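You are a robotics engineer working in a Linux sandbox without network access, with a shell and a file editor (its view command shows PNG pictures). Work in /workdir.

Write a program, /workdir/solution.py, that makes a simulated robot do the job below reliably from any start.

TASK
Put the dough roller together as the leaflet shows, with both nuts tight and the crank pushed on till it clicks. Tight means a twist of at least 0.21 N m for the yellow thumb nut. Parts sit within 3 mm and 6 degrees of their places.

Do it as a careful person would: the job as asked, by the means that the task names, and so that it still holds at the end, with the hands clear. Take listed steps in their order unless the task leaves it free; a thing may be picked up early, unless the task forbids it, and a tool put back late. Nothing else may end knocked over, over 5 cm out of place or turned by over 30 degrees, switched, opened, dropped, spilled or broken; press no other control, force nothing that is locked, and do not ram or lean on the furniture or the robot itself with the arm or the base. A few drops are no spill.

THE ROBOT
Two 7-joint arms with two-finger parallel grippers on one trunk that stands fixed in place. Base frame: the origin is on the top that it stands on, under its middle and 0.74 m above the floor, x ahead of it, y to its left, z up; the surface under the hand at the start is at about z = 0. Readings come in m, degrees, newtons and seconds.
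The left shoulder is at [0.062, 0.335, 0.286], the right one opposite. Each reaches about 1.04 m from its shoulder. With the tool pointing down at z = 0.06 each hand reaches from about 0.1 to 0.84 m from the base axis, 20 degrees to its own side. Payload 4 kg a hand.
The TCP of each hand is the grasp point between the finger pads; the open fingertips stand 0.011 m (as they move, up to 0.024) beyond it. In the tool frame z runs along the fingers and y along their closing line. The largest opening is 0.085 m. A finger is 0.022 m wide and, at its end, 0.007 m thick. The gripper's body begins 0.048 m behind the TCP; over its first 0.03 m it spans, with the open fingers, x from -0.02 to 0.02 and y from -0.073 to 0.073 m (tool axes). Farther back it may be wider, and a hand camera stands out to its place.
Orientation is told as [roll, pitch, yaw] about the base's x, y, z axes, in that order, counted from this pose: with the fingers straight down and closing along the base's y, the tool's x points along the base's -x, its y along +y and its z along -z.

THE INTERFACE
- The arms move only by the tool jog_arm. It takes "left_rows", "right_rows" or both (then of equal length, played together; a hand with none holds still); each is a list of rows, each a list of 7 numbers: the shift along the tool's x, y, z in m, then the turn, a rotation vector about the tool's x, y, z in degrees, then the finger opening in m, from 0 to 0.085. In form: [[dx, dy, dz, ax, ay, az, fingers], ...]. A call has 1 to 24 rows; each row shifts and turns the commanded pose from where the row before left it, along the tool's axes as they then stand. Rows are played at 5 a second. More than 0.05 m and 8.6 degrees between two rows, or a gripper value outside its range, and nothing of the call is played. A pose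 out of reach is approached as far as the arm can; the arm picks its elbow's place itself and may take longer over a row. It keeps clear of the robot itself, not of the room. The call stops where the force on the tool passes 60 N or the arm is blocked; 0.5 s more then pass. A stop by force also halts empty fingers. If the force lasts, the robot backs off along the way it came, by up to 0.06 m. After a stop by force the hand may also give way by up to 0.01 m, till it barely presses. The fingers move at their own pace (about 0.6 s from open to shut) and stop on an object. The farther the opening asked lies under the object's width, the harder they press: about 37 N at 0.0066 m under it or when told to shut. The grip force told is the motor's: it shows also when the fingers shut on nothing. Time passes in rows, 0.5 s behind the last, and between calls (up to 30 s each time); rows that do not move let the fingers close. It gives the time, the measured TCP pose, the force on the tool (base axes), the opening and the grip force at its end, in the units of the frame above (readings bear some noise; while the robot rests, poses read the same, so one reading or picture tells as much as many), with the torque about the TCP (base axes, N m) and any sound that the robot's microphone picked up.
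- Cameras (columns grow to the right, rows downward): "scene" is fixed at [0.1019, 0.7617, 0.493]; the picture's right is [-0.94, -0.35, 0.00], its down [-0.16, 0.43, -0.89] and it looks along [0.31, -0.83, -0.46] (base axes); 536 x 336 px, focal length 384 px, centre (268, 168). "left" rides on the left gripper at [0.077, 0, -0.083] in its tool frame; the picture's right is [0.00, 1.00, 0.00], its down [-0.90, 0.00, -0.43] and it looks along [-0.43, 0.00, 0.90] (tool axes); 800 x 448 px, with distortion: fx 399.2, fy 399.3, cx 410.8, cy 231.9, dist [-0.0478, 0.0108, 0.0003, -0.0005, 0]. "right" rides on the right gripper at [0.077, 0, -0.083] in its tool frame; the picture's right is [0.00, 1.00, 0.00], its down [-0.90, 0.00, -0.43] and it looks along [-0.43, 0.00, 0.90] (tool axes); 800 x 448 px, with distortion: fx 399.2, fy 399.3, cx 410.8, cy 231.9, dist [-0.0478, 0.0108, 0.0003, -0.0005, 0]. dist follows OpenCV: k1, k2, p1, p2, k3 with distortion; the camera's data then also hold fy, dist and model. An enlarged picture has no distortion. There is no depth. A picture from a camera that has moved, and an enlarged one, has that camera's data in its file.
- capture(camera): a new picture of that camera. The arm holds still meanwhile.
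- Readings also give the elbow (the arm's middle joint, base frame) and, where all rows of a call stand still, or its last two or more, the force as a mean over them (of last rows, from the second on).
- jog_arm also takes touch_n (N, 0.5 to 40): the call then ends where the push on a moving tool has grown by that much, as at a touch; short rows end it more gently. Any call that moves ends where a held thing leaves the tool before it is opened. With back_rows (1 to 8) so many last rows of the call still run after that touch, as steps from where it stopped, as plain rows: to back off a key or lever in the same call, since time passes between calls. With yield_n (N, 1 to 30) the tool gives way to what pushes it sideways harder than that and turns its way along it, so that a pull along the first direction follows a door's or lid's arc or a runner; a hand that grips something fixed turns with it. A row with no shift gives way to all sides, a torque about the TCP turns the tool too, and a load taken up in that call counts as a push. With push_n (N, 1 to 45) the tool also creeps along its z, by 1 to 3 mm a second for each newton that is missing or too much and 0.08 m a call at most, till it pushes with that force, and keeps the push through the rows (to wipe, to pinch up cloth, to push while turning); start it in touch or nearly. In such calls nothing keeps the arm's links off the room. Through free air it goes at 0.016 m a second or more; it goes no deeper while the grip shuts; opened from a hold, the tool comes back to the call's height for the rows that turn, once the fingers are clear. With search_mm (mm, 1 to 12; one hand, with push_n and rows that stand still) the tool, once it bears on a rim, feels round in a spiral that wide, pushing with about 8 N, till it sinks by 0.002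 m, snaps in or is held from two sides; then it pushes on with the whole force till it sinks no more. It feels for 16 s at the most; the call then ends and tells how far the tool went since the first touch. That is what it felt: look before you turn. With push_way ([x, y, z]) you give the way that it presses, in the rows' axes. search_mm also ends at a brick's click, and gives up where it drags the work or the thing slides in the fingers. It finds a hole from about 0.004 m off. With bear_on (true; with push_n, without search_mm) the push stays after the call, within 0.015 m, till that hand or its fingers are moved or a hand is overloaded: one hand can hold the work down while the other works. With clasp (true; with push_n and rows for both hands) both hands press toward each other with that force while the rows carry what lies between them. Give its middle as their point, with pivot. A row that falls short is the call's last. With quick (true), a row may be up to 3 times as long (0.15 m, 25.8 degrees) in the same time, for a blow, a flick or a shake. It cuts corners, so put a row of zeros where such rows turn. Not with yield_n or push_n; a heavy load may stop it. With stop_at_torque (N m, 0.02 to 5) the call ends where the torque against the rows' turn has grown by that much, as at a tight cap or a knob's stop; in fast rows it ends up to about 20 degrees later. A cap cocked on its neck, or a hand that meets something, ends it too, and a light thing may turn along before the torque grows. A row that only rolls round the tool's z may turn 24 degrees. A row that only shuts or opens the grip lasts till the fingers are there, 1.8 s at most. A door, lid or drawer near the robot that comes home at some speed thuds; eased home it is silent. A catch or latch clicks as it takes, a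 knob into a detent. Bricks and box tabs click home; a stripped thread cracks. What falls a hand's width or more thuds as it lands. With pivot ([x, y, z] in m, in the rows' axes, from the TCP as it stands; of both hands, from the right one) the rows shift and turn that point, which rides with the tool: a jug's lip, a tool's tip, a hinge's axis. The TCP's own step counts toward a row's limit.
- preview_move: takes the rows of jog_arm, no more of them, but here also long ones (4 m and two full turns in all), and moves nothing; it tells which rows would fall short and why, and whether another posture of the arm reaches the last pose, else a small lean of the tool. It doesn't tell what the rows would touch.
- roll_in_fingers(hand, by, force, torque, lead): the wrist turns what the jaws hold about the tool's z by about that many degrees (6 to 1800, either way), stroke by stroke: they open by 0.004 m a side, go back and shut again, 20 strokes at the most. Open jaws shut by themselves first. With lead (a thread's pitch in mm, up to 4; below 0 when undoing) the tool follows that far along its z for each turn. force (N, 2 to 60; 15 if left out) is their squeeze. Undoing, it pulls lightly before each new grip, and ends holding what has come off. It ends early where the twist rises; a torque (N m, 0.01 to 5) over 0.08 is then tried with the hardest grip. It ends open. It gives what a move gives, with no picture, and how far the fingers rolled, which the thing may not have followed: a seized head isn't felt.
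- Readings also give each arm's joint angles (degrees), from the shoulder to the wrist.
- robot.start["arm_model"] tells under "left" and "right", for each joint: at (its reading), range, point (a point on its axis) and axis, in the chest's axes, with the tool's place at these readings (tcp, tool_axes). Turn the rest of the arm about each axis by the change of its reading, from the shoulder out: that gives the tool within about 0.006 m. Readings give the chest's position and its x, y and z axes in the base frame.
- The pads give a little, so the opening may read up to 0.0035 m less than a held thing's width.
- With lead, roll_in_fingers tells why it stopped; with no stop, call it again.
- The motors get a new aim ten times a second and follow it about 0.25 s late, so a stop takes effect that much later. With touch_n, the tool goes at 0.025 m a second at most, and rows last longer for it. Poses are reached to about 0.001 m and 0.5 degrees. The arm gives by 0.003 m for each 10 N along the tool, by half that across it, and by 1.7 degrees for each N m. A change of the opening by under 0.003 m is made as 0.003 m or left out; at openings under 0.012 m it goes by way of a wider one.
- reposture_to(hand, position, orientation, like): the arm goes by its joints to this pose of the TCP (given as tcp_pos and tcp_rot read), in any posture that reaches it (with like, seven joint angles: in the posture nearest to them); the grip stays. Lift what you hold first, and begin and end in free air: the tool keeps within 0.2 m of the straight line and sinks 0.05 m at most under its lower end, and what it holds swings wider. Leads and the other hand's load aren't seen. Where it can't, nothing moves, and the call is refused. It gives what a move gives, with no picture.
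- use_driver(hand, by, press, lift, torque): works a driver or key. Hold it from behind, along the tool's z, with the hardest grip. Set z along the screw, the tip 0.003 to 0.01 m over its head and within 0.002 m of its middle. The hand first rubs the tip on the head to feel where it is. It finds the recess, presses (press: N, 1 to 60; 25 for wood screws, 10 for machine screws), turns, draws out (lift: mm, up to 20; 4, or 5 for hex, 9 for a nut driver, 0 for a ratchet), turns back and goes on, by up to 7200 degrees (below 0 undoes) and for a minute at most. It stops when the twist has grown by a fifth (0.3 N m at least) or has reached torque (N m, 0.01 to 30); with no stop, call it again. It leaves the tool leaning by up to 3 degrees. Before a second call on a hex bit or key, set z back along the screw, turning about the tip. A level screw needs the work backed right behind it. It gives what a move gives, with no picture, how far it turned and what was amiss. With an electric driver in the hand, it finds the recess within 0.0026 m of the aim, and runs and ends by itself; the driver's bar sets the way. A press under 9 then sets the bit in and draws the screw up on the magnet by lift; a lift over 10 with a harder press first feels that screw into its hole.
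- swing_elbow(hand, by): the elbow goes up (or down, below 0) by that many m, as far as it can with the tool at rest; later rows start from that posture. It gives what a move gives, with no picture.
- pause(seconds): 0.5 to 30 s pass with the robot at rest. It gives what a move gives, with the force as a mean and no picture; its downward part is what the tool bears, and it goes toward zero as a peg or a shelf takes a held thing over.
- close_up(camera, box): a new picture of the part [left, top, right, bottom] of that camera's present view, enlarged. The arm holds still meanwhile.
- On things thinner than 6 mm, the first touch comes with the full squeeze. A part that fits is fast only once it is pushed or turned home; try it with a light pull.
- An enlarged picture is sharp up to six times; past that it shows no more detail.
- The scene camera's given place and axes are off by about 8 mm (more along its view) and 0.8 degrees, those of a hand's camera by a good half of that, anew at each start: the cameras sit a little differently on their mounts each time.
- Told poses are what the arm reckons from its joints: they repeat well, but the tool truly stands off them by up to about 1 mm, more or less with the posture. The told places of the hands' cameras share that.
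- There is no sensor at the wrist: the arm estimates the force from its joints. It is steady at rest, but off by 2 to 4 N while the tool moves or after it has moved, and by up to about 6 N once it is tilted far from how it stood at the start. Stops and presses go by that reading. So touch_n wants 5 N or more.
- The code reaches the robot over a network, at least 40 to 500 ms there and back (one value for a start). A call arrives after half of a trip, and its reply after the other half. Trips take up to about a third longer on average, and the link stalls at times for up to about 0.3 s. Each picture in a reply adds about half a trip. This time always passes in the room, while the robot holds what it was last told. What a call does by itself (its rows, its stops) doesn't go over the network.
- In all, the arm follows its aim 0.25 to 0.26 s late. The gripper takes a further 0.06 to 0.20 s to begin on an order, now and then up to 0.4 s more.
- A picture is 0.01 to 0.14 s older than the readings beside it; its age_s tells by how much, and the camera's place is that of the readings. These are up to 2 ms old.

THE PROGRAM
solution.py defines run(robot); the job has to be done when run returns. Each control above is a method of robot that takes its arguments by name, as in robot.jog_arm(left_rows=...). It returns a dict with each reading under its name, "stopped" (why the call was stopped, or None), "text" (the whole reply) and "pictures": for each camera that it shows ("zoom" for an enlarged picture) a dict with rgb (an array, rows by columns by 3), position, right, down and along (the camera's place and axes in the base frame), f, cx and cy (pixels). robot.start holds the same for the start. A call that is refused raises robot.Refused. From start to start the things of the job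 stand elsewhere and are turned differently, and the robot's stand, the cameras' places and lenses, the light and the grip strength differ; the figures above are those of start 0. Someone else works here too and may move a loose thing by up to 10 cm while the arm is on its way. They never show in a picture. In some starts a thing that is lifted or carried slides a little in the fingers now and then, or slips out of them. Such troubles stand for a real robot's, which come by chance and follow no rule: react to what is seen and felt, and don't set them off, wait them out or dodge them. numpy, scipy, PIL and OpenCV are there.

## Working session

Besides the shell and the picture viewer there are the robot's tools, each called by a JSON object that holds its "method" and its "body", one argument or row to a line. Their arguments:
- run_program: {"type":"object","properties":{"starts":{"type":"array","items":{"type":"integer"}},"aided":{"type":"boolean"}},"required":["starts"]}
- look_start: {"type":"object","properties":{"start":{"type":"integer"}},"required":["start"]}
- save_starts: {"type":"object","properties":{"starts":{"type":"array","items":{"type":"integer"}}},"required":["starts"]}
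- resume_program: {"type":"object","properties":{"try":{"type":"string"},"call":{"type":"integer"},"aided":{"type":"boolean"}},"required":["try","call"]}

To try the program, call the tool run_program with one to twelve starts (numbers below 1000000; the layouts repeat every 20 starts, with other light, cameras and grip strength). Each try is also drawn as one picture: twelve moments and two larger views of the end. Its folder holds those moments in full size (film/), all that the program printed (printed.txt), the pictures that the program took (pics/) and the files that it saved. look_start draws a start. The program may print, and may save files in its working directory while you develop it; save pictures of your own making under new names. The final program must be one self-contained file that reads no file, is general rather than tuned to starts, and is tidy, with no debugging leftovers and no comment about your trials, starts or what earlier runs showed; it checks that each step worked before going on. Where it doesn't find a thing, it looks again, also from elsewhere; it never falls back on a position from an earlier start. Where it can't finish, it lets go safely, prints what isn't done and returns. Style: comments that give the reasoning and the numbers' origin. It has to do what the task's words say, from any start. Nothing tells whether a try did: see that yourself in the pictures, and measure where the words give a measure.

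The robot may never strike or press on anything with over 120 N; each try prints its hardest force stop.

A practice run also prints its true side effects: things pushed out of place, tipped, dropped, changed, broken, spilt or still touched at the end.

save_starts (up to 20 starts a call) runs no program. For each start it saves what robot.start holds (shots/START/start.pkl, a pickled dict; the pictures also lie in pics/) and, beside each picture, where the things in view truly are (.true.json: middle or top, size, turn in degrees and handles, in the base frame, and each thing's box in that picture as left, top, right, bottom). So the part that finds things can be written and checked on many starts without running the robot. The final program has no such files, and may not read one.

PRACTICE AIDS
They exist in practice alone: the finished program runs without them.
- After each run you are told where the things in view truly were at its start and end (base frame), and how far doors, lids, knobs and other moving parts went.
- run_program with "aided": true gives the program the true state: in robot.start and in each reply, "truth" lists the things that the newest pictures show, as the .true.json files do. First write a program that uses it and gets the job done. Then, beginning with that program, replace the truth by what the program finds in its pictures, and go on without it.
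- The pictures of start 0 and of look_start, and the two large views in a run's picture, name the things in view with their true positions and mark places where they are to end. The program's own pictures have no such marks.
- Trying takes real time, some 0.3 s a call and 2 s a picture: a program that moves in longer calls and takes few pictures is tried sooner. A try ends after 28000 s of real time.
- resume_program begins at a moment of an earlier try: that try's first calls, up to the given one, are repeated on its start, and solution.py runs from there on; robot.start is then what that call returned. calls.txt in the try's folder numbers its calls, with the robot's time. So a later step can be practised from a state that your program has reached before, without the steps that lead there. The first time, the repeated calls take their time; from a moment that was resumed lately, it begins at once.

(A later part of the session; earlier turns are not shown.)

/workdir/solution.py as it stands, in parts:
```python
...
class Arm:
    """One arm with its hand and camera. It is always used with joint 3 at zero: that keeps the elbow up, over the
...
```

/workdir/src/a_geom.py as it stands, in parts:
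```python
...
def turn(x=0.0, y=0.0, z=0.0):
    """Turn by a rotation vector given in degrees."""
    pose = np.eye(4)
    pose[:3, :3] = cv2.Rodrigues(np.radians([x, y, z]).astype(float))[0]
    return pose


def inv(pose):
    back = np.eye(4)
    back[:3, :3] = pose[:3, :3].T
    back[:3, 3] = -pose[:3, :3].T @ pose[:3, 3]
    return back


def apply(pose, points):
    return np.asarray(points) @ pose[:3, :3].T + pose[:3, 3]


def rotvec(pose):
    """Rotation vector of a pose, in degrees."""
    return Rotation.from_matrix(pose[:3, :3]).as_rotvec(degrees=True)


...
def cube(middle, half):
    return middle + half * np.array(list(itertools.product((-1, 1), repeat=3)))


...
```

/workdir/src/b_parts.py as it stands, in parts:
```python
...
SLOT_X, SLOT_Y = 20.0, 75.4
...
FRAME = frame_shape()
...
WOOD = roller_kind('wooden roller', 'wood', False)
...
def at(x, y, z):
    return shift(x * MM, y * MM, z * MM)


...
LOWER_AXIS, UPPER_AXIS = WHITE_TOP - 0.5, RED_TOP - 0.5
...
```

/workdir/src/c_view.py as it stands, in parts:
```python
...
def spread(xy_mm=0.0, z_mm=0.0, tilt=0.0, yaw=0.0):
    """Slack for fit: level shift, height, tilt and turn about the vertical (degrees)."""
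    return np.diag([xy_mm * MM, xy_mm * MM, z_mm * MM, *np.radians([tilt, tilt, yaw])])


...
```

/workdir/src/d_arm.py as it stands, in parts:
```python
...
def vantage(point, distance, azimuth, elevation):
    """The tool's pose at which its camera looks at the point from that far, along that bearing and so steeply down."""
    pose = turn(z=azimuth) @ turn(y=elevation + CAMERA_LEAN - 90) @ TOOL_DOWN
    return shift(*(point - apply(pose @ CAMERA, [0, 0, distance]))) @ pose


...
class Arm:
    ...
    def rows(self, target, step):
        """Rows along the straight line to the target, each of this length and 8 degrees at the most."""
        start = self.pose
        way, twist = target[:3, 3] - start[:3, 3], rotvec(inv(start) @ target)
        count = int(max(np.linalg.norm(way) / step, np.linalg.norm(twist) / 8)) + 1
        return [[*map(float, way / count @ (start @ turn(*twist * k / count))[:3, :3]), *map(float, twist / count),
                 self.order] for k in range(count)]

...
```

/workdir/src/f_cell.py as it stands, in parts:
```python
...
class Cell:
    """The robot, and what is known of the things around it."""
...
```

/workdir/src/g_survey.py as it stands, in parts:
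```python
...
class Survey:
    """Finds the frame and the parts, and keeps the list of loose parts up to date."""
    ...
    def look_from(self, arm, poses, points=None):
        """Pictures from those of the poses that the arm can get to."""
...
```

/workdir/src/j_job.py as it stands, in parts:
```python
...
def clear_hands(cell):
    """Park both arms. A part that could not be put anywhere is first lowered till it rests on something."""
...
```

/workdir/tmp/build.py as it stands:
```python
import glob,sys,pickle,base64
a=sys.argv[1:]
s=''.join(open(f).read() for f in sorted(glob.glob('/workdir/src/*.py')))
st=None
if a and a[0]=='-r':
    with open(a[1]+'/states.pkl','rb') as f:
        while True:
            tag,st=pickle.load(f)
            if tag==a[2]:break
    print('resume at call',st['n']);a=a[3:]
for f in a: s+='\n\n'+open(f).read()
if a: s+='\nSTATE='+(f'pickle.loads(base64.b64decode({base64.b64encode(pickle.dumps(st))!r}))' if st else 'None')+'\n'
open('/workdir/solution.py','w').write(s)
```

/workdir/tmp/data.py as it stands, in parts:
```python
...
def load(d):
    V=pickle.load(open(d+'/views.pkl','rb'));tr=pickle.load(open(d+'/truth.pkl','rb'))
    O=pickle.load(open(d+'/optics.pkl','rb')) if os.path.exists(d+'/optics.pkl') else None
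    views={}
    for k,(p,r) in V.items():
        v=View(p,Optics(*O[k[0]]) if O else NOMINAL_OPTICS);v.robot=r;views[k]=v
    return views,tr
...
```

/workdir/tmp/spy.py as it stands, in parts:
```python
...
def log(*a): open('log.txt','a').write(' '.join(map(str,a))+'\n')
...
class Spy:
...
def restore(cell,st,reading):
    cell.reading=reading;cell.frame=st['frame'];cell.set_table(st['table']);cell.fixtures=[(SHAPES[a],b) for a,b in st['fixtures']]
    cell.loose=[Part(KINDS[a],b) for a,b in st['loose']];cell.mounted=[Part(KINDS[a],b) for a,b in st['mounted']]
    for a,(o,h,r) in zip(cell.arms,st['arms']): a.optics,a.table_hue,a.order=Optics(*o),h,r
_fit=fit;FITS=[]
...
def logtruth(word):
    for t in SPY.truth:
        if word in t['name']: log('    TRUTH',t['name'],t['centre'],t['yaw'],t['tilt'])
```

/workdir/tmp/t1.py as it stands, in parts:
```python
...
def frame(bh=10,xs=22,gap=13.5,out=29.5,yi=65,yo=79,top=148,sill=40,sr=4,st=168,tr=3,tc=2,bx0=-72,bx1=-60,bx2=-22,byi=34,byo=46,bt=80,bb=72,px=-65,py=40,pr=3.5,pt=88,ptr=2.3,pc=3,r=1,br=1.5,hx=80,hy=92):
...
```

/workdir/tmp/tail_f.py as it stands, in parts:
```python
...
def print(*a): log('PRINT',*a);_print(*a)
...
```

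```bash
cd /workdir && ls runs/027_start218 runs/027_start218/film; ls runs/027_start218/pics | tail -8; grep -n -E 'roll_in' runs/027_start218/calls.txt | cut -c1-260; tail -12 runs/027_start218/calls.txt | cut -c1-200; cat runs/027_start218/printed.txt; grep -i -E 'click|snap' runs/027_start218/calls.txt | head
```

```text
runs/027_start218:
calls.txt
film
film.png
pics
printed.txt
solution.py

runs/027_start218/film:
00_0s.png
01_42s.png
02_92s.png
03_160s.png
04_223s.png
05_346s.png
06_477s.png
07_732s.png
08_855s.png
09_1070s.png
10_1415s.png
11_1580s.png
663_zoom.json
663_zoom.png
667_zoom.json
667_zoom.png
671_zoom.json
671_zoom.png
693_zoom.json
693_zoom.png
499:499 1009.4 s roll_in_fingers
500:500 1070.0 s roll_in_fingers
501:501 1130.8 s roll_in_fingers
502:502 1142.5 s roll_in_fingers
503:503 1154.5 s roll_in_fingers
504:504 1166.0 s roll_in_fingers
539:539 1284.4 s roll_in_fingers
540:540 1346.0 s roll_in_fingers
541:541 1414.9 s roll_in_fingers
542:542 1426.8 s roll_in_fingers
543:543 1438.3 s roll_in_fingers
624 1560.8 s jog_arm
625 1562.0 s jog_arm
626 1563.4 s jog_arm
627 1564.8 s jog_arm
628 1565.6 s jog_arm
629 1568.0 s reposture_to
630 1570.3 s reposture_to
631 1572.6 s reposture_to
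632 1574.4 s pause
633 1574.5 s close_up
634 1577.7 s reposture_to
635 1580.5 s reposture_to
Trouble: the left arm stopped on its way: stopped (left hand): the held thing left the tool; the commanded pose is now the measured one.
Trouble: the left hand stopped short: stopped in row 5 (left hand): the held thing left the tool; the commanded pose is now the measured one.
The dough roller is put together.
```

View /workdir/runs/027_start218/film.png

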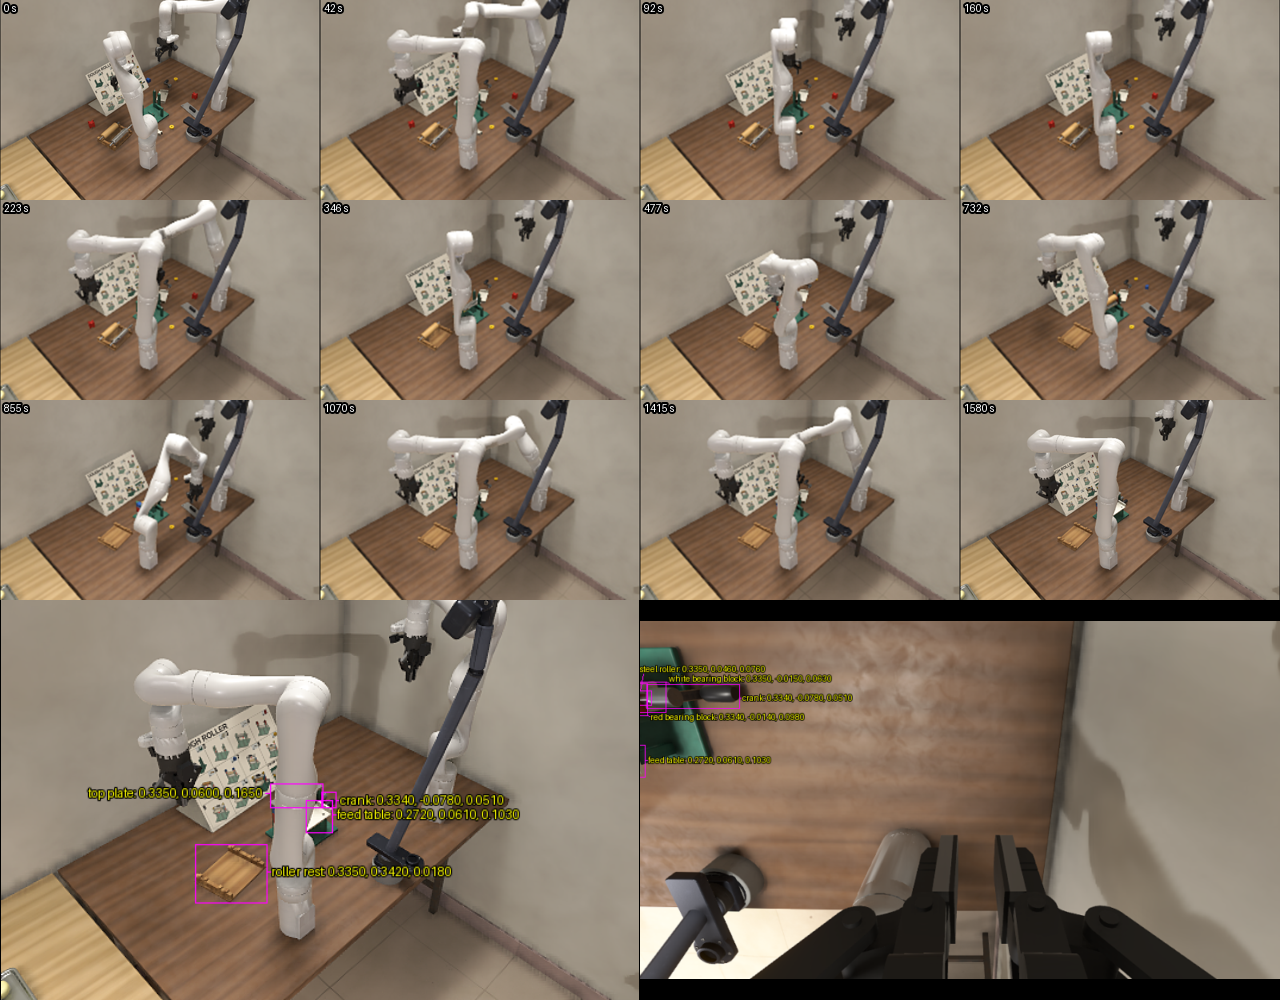

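```bash
cd /workdir && cat > tmp/endpics.py <<'EOF'
import sys,glob,cv2,numpy as np,os
# last pictures of each run, for checking the end state
ks=[int(k) for k in sys.argv[1].split(',')];rows=[]
for d in sys.argv[2:]:
    fs=sorted(glob.glob(d+'/pics/*.png'),key=lambda f:int(os.path.basename(f).split('_')[0]))
    row=[]
    for k in ks:
        im=cv2.resize(cv2.imread(fs[-k]),(400,224),interpolation=cv2.INTER_AREA)
        cv2.putText(im,d[-3:]+' -%d'%k,(4,16),0,.55,(0,255,255),2);row.append(im)
    rows.append(np.hstack(row))
cv2.imwrite('tmp/a.png',np.vstack(rows))
EOF
python3 tmp/endpics.py 1,9,10,11 runs/027_start21{0,1,2,3,4}; cp tmp/a.png tmp/b.png; python3 tmp/endpics.py 1,9,10,11 runs/027_start21{5,6,7,8,9}
```

```text
(no output)
```

View /workdir/tmp/a.png

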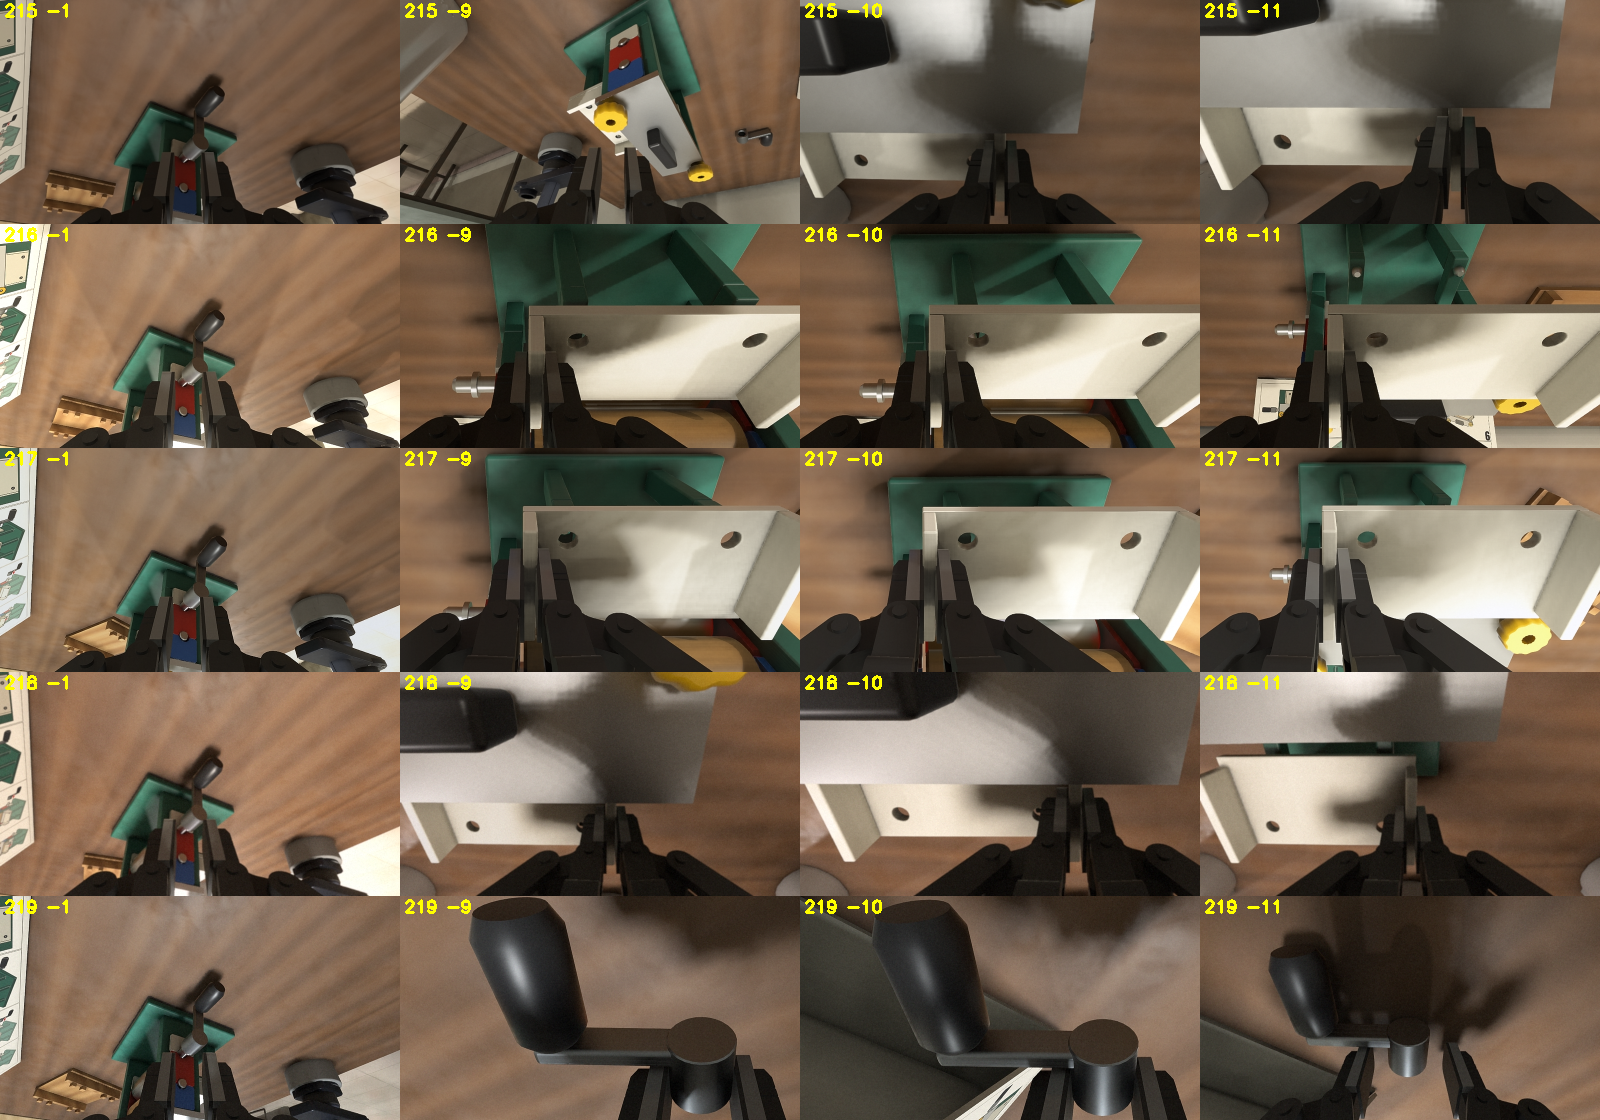

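```bash
cd /workdir && cat > tmp/endpics.py <<'EOF'
import sys,glob,cv2,numpy as np,os
# per run: the check picture after the feed table (most green+yellow+blue late picture), the two nut checks, the last picture
rows=[]
for d in sys.argv[1:]:
    fs=sorted(glob.glob(d+'/pics/*.png'),key=lambda f:int(os.path.basename(f).split('_')[0]))
    def sc(f):
        h=cv2.cvtColor(cv2.imread(f),cv2.COLOR_BGR2HSV);H,S,V=[h[...,i].astype(int) for i in range(3)]
        return ((H>19)&(H<32)&(S>150)&(V>110)).sum(),((H>100)&(H<125)&(S>110)&(V>25)).sum()
    late=fs[-34:];s=np.array([sc(f) for f in late]);m=np.minimum(s[:,0],s[:,1]*2)
    good=[f for f,k in zip(late,m) if k>500][-2:]
    good=[fs[-1]]*(2-len(good))+good+[fs[-1]]
    row=[]
    for f in good:
        im=cv2.resize(cv2.imread(f),(320,180),interpolation=cv2.INTER_AREA)
        cv2.putText(im,d[-3:]+' '+os.path.basename(f)[:3],(4,14),0,.5,(0,255,255),2);row.append(im)
    rows.append(np.hstack(row))
if len(rows)%2: rows.append(rows[0]*0)
n=len(rows)//2
cv2.imwrite('tmp/a.png',np.hstack([np.vstack(rows[:n]),np.vstack(rows[n:])]))
EOF
python3 tmp/endpics.py runs/027_start21?
```

```text
(no output)
```

View /workdir/tmp/a.png

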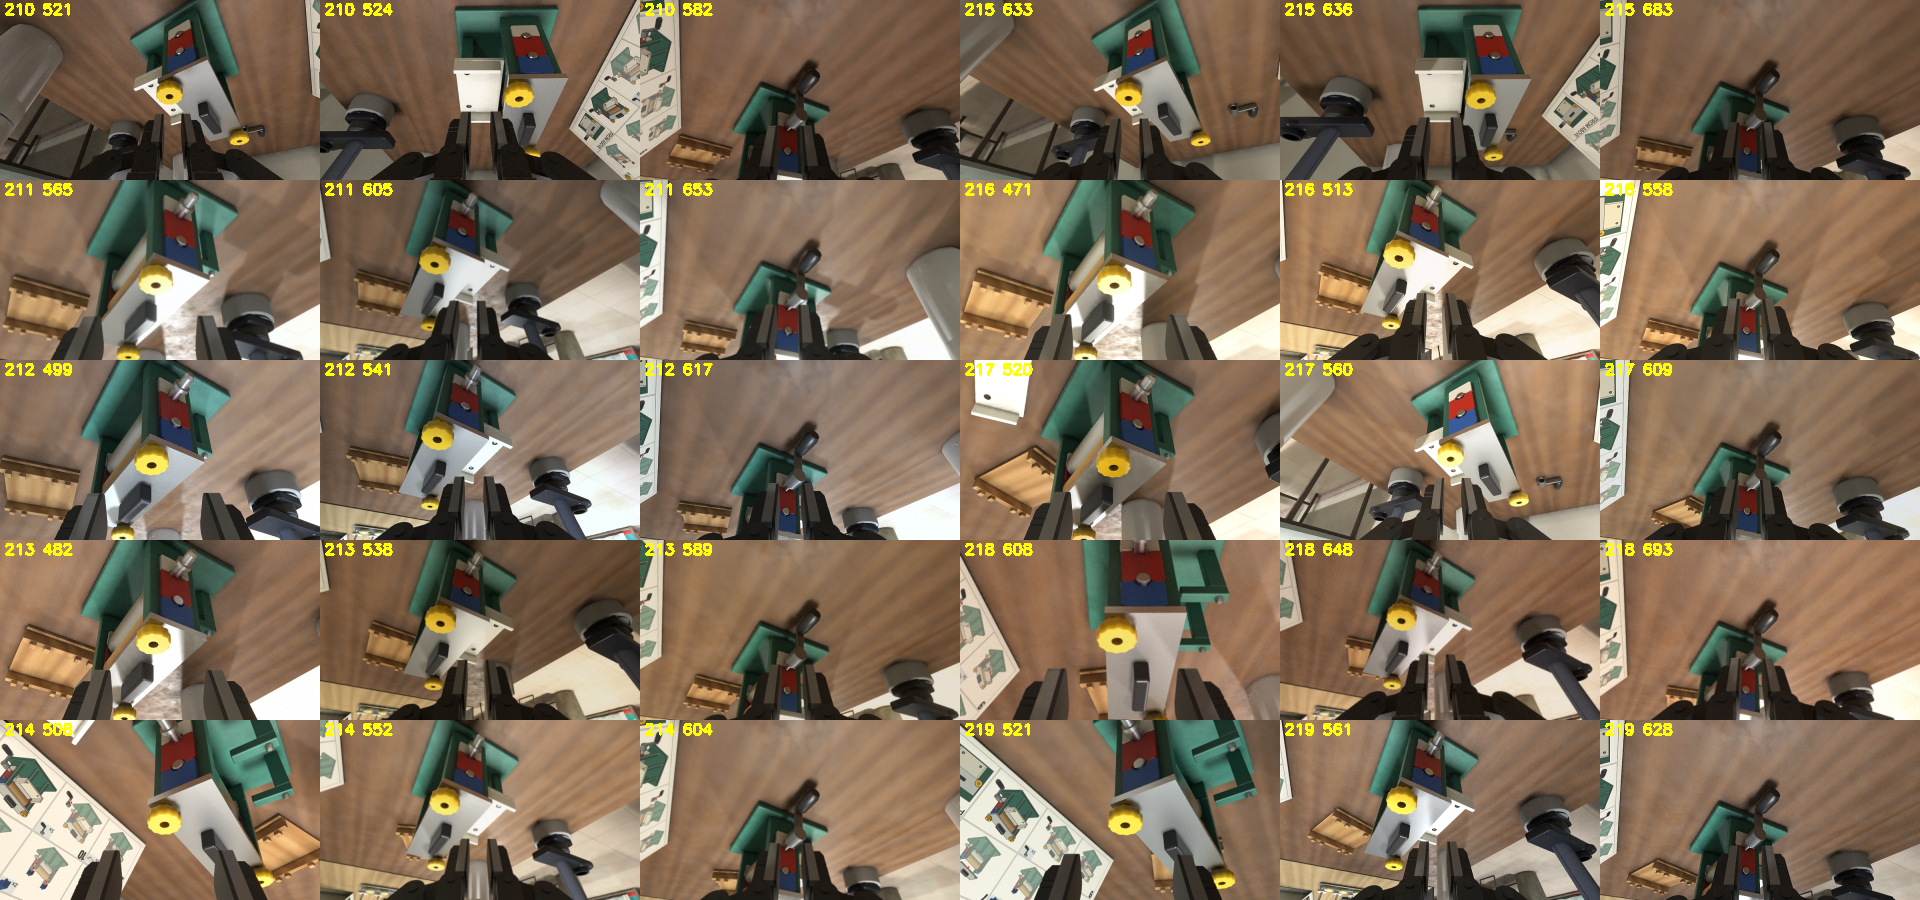

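```bash
cd /workdir && ls runs/026_start120/pics | sed -E 's/^[0-9]+_//' | sort | uniq -c; grep -E 'SNAP|TRUTH wood' runs/026_start120/log.txt; python3 - <<'EOF'
import json,glob
f=sorted(glob.glob('/workdir/shots/*/*/*.true.json')+glob.glob('/workdir/shots/*/*.true.json'))[0]
d=json.load(open(f));d=d if isinstance(d,list) else d.get('things',d)
for t in d:
    if 'roller' in t['name']: print(t)
EOF
```

```text
     11 left.json
     11 left.png
     26 right.json
     26 right.png
      1 scene.json
      1 scene.png
     65 zoom.json
     65 zoom.png
SNAP s0 56
SNAP s1 86
SNAP s2 118
SNAP s3 147
SNAP s4 177
SNAP s5 208
    TRUTH wooden roller [0.335, -0.041, 0.119] 180.0 90
SNAP s6 238
SNAP s7 270
SNAP s8 303
SNAP s9 331
SNAP s10 365
SNAP s11 401
SNAP s12 444
SNAP s13 498
{'name': 'steel roller', 'centre': [0.403, 0.21, 0.034], 'size': [0.039, 0.039, 0.208], 'yaw': 13.0, 'tilt': 90, 'foot_top_z': [0.014, 0.054], 'box': [447, 129, 659, 195]}
{'name': 'wooden roller', 'centre': [0.478, 0.242, 0.034], 'size': [0.039, 0.039, 0.178], 'yaw': 13.0, 'tilt': 90, 'foot_top_z': [0.014, 0.054], 'box': [487, 204, 655, 263]}
{'name': 'dough roller frame', 'centre': [0.315, -0.04, 0.084], 'size': [0.184, 0.16, 0.168], 'yaw': -90.0, 'tilt': 0, 'foot_top_z': [0.0, 0.168], 'box': [109, -9, 393, 159]}
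{'name': 'roller rest', 'centre': [0.439, 0.233, 0.018], 'size': [0.17, 0.14, 0.036], 'yaw': -77.0, 'tilt': 0, 'foot_top_z': [0.0, 0.036], 'box': [472, 107, 648, 268]}
```

```bash
cd /workdir && cp solution.py bak/final_027.py && cat > tmp/tail_g.py <<'EOF'

_look=Arm.look
def look(self,*a):
    v=_look(self,*a)
    for t in SPY.truth:
        if t['name'] in('wooden roller','steel roller','crank'): log('WOODLOG',SPY.n,t['name'],t['centre'],t['yaw'],t['tilt'],t['size'],t['foot_top_z'])
    return v
Arm.look=look
EOF
python3 tmp/build.py -r runs/026_start120 s6 tmp/spy.py tmp/tail_f.py tmp/tail_g.py
```

```text
resume at call 238
```

{"method": "resume_program", "body": {
  "try": "026_start120",
  "call": 238,
  "aided": true
}}

```text
start 120: the program ran to its end; ended at 1427 s after 246 calls; force stops 0; side effects: none; picture: runs/028_start120/film.png
truly, at the start (base frame, m): white bearing block middle [0.478, 0.048, 0.013], turned 60.0 degrees; red bearing block middle [0.195, 0.188, 0.021], turned -136.0 degrees; red bearing block middle [0.42, -0.23, 0.021], turned -102.0 degrees; blue bearing block middle [0.274, 0.334, 0.015], turned 27.0 degrees; blue bearing block middle [0.419, -0.515, 0.015], turned 158.0 degrees; steel roller middle [0.403, 0.21, 0.034], turned 13.0 degrees; wooden roller middle [0.478, 0.242, 0.034], turned 13.0 degrees; top plate middle [0.298, -0.367, 0.015], turned 10.0 degrees; feed table middle [0.469, -0.094, 0.013], turned -115.0 degrees; crank middle [0.556, -0.252, 0.012], turned -9.0 degrees; yellow thumb nut middle [0.491, -0.495, 0.009], turned 108.0 degrees; yellow thumb nut middle [0.48, -0.222, 0.009], turned -86.0 degrees; dough roller frame middle [0.315, -0.04, 0.084], turned -90.0 degrees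; leaflet middle [0.648, 0.027, 0.133], turned -89.0 degrees; roller rest middle [0.439, 0.233, 0.018], turned -77.0 degrees
truly, at the end (base frame, m): white bearing block middle [0.335, 0.036, 0.063], turned 90.0 degrees; white bearing block middle [0.334, -0.115, 0.063], turned 90.0 degrees; red bearing block middle [0.334, -0.115, 0.098], turned 90.0 degrees; red bearing block middle [0.335, 0.036, 0.098], turned -90.0 degrees; blue bearing block middle [0.335, -0.114, 0.134], turned -90.0 degrees; blue bearing block middle [0.335, 0.036, 0.134], turned -90.0 degrees; steel roller middle [0.334, -0.055, 0.076], turned 180.0 degrees; wooden roller middle [0.335, -0.04, 0.119], turned 177.0 degrees; top plate middle [0.335, -0.039, 0.165], turned -90.0 degrees; feed table middle [0.273, -0.04, 0.103], turned -90.0 degrees; crank middle [0.333, -0.179, 0.051], turned 178.0 degrees; yellow thumb nut middle [0.357, -0.115, 0.166], turned 90.0 degrees; yellow thumb nut middle [0.314, 0.035, 0.166], turned -108.0 degrees
```

```bash
cd /workdir && grep -E 'WOODLOG [0-9]+ wood|^STEP' runs/028_start120/log.txt | awk '/STEP/{print;next}{k=$5$6$7$8$9$10$11$12; if(k!=p)print; p=k}' | cut -c1-140; grep -E 'WOODLOG [0-9]+ (steel|crank)' runs/028_start120/log.txt | tail -8 | cut -c1-140; grep -E "rol .*stopped|twist|click|snap" runs/028_start120/log.txt | grep -v TEXT | sed -E 's/\[[^]]*\]//g' | cut -c1-330
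```

```text
STEP 6 blue block
WOODLOG 244 wooden roller [0.335, -0.041, 0.119] 180.0 90 [0.039, 0.039, 0.178] [0.1, 0.139]
WOODLOG 271 wooden roller [0.335, -0.041, 0.119] -180.0 90 [0.039, 0.039, 0.178] [0.1, 0.139]
STEP 7 blue block
WOODLOG 300 wooden roller [0.335, -0.041, 0.119] 180.0 90 [0.039, 0.039, 0.178] [0.1, 0.139]
STEP 8 top plate
STEP 9 thumb nut
STEP 10 thumb nut
STEP 11 feed table
STEP 12 crank
WOODLOG 483 wooden roller [0.335, -0.04, 0.119] 177.0 90 [0.039, 0.039, 0.178] [0.1, 0.139]
WOODLOG 451 steel roller [0.335, -0.055, 0.076] 1.0 90 [0.039, 0.039, 0.208] [0.057, 0.096]
WOODLOG 451 crank [0.359, -0.221, 0.126] 0.0 90 [0.074, 0.024, 0.07] [0.1, 0.151]
WOODLOG 455 steel roller [0.335, -0.055, 0.076] 1.0 90 [0.039, 0.039, 0.208] [0.057, 0.096]
WOODLOG 455 crank [0.357, -0.211, 0.066] 0.0 90 [0.074, 0.024, 0.07] [0.04, 0.092]
WOODLOG 462 steel roller [0.335, -0.055, 0.076] 1.0 90 [0.039, 0.039, 0.208] [0.057, 0.096]
WOODLOG 462 crank [0.357, -0.199, 0.066] 0.0 90 [0.074, 0.024, 0.07] [0.04, 0.092]
WOODLOG 483 steel roller [0.334, -0.055, 0.076] 180.0 90 [0.039, 0.039, 0.208] [0.051, 0.102]
WOODLOG 483 crank [0.333, -0.179, 0.051] 178.0 90 [0.074, 0.024, 0.07] [0.014, 0.088]
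  #353 t953 rol r  {'by': 720, 'lead': 1.25, 'torque': 0.15}   F  M  w 44.0 0.2 J  {'stopped': 'the twist at the wrist rose to the torque asked for', 'fingers rolled': 682.0, 'strokes': 7}
  #354 t965 rol r  {'by': 40, 'lead': 1.25, 'torque': 0.35}   F  M  w 44.0 0.1 J  {'stopped': 'the twist at the wrist rose to the torque asked for', 'fingers rolled': 1.0, 'strokes': 2}
  #355 t977 rol r  {'by': 20, 'lead': 1.25, 'torque': 0.27}   F  M  w 44.0 0.0 J  {'stopped': 'the twist at the wrist rose to the torque asked for', 'fingers rolled': 1.0, 'strokes': 2}
  #389 t1235 rol r  {'by': 720, 'lead': 1.25, 'torque': 0.15}   F  M  w 44.0 0.0 J  {'stopped': 'the twist at the wrist rose to the torque asked for', 'fingers rolled': 687.0, 'strokes': 7}
  #390 t1247 rol r  {'by': 40, 'lead': 1.25, 'torque': 0.35}   F  M  w 44.0 0.0 J  {'stopped': 'the twist at the wrist rose to the torque asked for', 'fingers rolled': 2.0, 'strokes': 2}
  #391 t1259 rol r  {'by': 20, 'lead': 1.25, 'torque': 0.27}   F  M  w 44.0 0.1 J  {'stopped': 'the twist at the wrist rose to the torque asked for', 'fingers rolled': 0.0, 'strokes': 2}
  #469 t1397 jog r 4 {'push_n': 16}   F  M  w 7.0 31.0 J  {'heard': 'snap'}
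```

```bash
cd /workdir && cat > tmp/tail_g.py <<'EOF'

def run(robot):
    cell=Cell(Spy(robot,STATE['n'],STATE['start']));restore(cell,STATE,robot.start);survey=Survey(cell)
    mid=apply(cell.frame@at(SLOT_X,0,UPPER_AXIS),[0,0,0]);k=0;views=[]
    for arm in cell.arms:
        end=apply(cell.frame@at(SLOT_X,arm.side*89,UPPER_AXIS-15),[0,0,0])
        for tag,poses,win in (('end',[vantage(end,0.2,-90*arm.side+s,e) for e in (20,28,35,42) for s in (0,15,-15)],cube(end,0.025)),
                          ('far',[vantage(mid,0.26,180+s,e) for e in (35,42,50) for s in (0,30*arm.side,50*arm.side)],cube(mid,0.07)),
                          ('near',[vantage(mid,0.26,s,e) for e in (35,42,50) for s in (0,-30*arm.side,-50*arm.side)],cube(mid,0.07))):
            for v in itertools.islice(survey.look_from(arm,poses,win),1):
                cv2.imwrite(f'w_{arm.name}_{tag}.png',v.picture['rgb'][...,::-1])
                v.screens=[p.body for p in cell.mounted]
                fr,q=_fit([v],FRAME,cell.frame,spread(3,.7,.1,.7),8)
                v.screens=[(FRAME,fr)]+[p.body for p in cell.mounted if p.kind is not WOOD]
                for yaw in (0,3.5,-3.5):
                    p,q2=_fit([v],WOOD.shape,fr@at(SLOT_X,0,UPPER_AXIS)@turn(z=yaw),spread(1,1,1,2),2)
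                    log('WOODFIT',arm.name,tag,'frame q',round(q,2),'from',yaw,'->',rotvec(inv(fr)@p),'q',round(q2,2))
                logtruth('wooden')
    clear_hands(cell)
EOF
python3 tmp/build.py -r runs/028_start120 s13 tmp/spy.py tmp/tail_f.py tmp/tail_g.py; tail -2 runs/028_start120/calls.txt
```

```text
resume at call 483
483 1421.2 s close_up
484 1426.5 s reposture_to
```

{"method": "resume_program", "body": {
  "try": "028_start120",
  "call": 483,
  "aided": true
}}

```text
start 120: the program ran to its end; ended at 1498 s after 30 calls; force stops 0; side effects: none; picture: runs/029_start120/film.png
truly, at the start (base frame, m): white bearing block middle [0.478, 0.048, 0.013], turned 60.0 degrees; red bearing block middle [0.195, 0.188, 0.021], turned -136.0 degrees; red bearing block middle [0.42, -0.23, 0.021], turned -102.0 degrees; blue bearing block middle [0.274, 0.334, 0.015], turned 27.0 degrees; blue bearing block middle [0.419, -0.515, 0.015], turned 158.0 degrees; steel roller middle [0.403, 0.21, 0.034], turned 13.0 degrees; wooden roller middle [0.478, 0.242, 0.034], turned 13.0 degrees; top plate middle [0.298, -0.367, 0.015], turned 10.0 degrees; feed table middle [0.469, -0.094, 0.013], turned -115.0 degrees; crank middle [0.556, -0.252, 0.012], turned -9.0 degrees; yellow thumb nut middle [0.491, -0.495, 0.009], turned 108.0 degrees; yellow thumb nut middle [0.48, -0.222, 0.009], turned -86.0 degrees; dough roller frame middle [0.315, -0.04, 0.084], turned -90.0 degrees; leaflet middle [0.648, 0.027, 0.133], turned -89.0 degrees; roller rest middle [0.439, 0.233, 0.018], turned -77.0 degrees
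truly, at the end (base frame, m): white bearing block middle [0.335, 0.036, 0.063], turned 90.0 degrees; white bearing block middle [0.334, -0.115, 0.063], turned 90.0 degrees; red bearing block middle [0.334, -0.115, 0.098], turned 90.0 degrees; red bearing block middle [0.335, 0.036, 0.098], turned -90.0 degrees; blue bearing block middle [0.335, -0.114, 0.134], turned -90.0 degrees; blue bearing block middle [0.335, 0.036, 0.134], turned -90.0 degrees; steel roller middle [0.334, -0.055, 0.076], turned 180.0 degrees; wooden roller middle [0.335, -0.04, 0.119], turned 177.0 degrees; top plate middle [0.335, -0.039, 0.165], turned -90.0 degrees; feed table middle [0.273, -0.04, 0.103], turned -90.0 degrees; crank middle [0.333, -0.179, 0.051], turned 178.0 degrees; yellow thumb nut middle [0.357, -0.115, 0.166], turned 90.0 degrees; yellow thumb nut middle [0.314, 0.035, 0.166], turned -108.0 degrees
```

```bash
cd /workdir && grep -E 'WOODFIT|TRUTH' runs/029_start120/log.txt | cut -c1-120; python3 - <<'EOF'
import glob,cv2,numpy as np
fs=sorted(glob.glob('/workdir/runs/029_start120/w_*.png'));print(fs)
ims=[cv2.resize(cv2.imread(f),(600,336),interpolation=cv2.INTER_AREA) for f in fs]
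while len(ims)%3: ims.append(ims[0]*0)
cv2.imwrite('/workdir/tmp/a.png',np.vstack([np.hstack(ims[i:i+3]) for i in range(0,len(ims),3)]))
EOF
```

```text
WOODFIT left end frame q 0.87 from 0 -> [ 0.05 -0.04  0.03] q 0.8
WOODFIT left end frame q 0.87 from 3.5 -> [-0.21 -0.    3.67] q 0.07
WOODFIT left end frame q 0.87 from -3.5 -> [ 0.11 -0.01 -3.08] q 0.12
    TRUTH wooden roller [0.335, -0.04, 0.119] 177.0 90
WOODFIT left far frame q 0.73 from 0 -> [0.04 0.02 0.11] q 0.69
WOODFIT left far frame q 0.73 from 3.5 -> [-0.01  0.01  3.45] q 0.37
WOODFIT left far frame q 0.73 from -3.5 -> [-0.01  0.01 -3.74] q 0.31
    TRUTH wooden roller [0.335, -0.04, 0.119] 177.0 90
WOODFIT left near frame q 0.79 from 0 -> [-0.07 -0.01 -0.09] q 0.71
WOODFIT left near frame q 0.79 from 3.5 -> [ 0.74 -0.03  0.94] q 0.77
WOODFIT left near frame q 0.79 from -3.5 -> [-0.84  0.   -1.09] q 0.71
    TRUTH wooden roller [0.335, -0.04, 0.119] 177.0 90
WOODFIT right end frame q 0.78 from 0 -> [-0.22  0.    0.06] q 0.64
WOODFIT right end frame q 0.78 from 3.5 -> [-0.23 -0.01  3.53] q 0.13
WOODFIT right end frame q 0.78 from -3.5 -> [ 0.2  -0.   -3.22] q 0.13
    TRUTH wooden roller [0.335, -0.04, 0.119] 177.0 90
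WOODFIT right far frame q 0.77 from 0 -> [-0.16 -0.01  0.29] q 0.81
WOODFIT right far frame q 0.77 from 3.5 -> [-0.2   0.03  2.82] q 0.46
WOODFIT right far frame q 0.77 from -3.5 -> [ 0.05  0.01 -2.77] q 0.49
    TRUTH wooden roller [0.335, -0.04, 0.119] 177.0 90
WOODFIT right near frame q 0.75 from 0 -> [-0.   -0.04 -0.07] q 0.72
WOODFIT right near frame q 0.75 from 3.5 -> [ 0.84 -0.04  0.98] q 0.77
WOODFIT right near frame q 0.75 from -3.5 -> [-0.76 -0.03 -1.04] q 0.76
    TRUTH wooden roller [0.335, -0.04, 0.119] 177.0 90
['/workdir/runs/029_start120/w_left_end.png', '/workdir/runs/029_start120/w_left_far.png', '/workdir/runs/029_start120/w_left_near.png', '/workdir/runs/029_start120/w_right_end.png', '/workdir/runs/029_start120/w_right_far.png', '/workdir/runs/029_start120/w_right_near.png']
```

View /workdir/tmp/a.png

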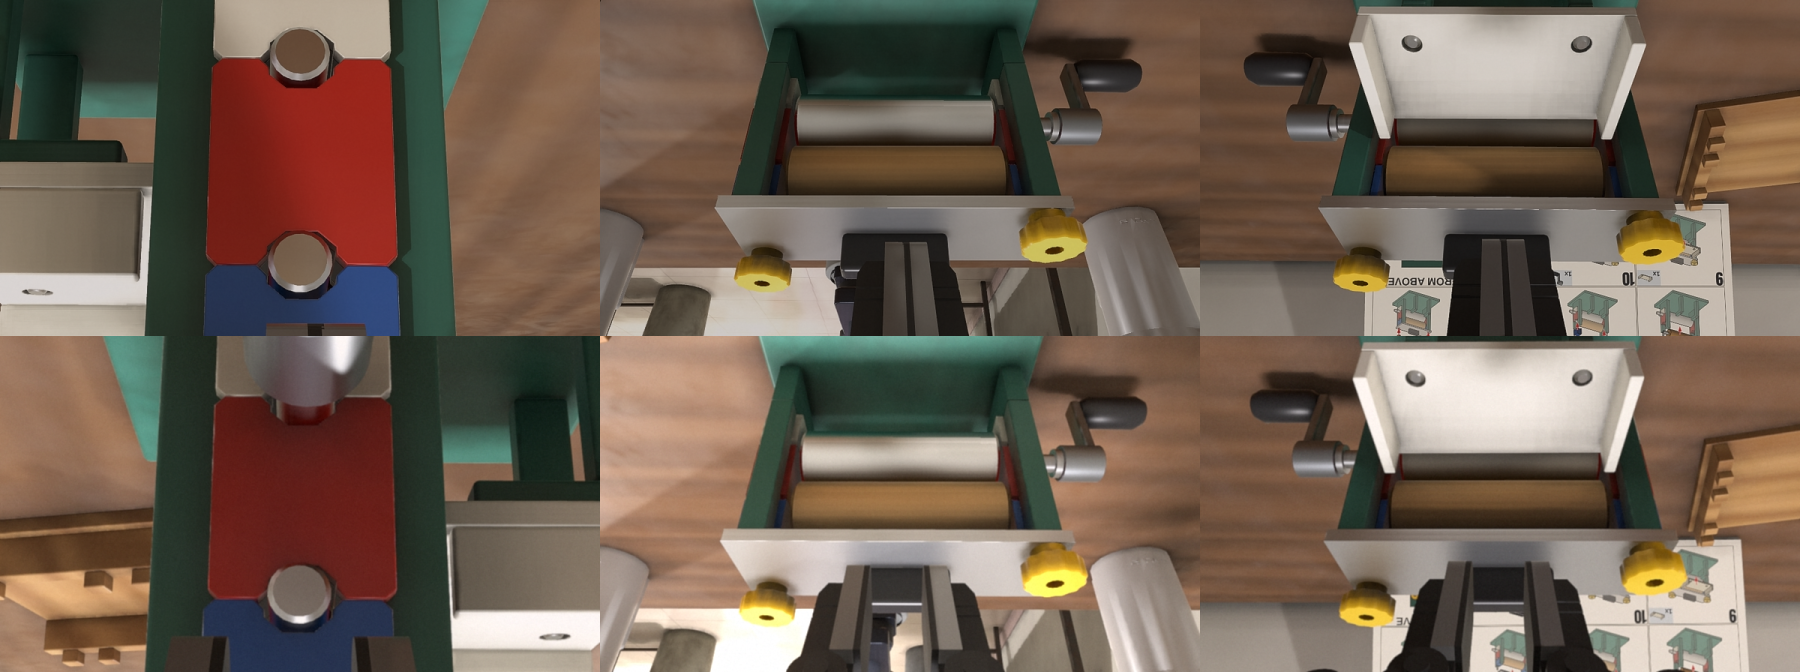

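```bash
cd /workdir && python3 tmp/build.py && cmp solution.py bak/final_027.py && cmp solution.py runs/027_start210/solution.py && echo same
```

```text
same
```

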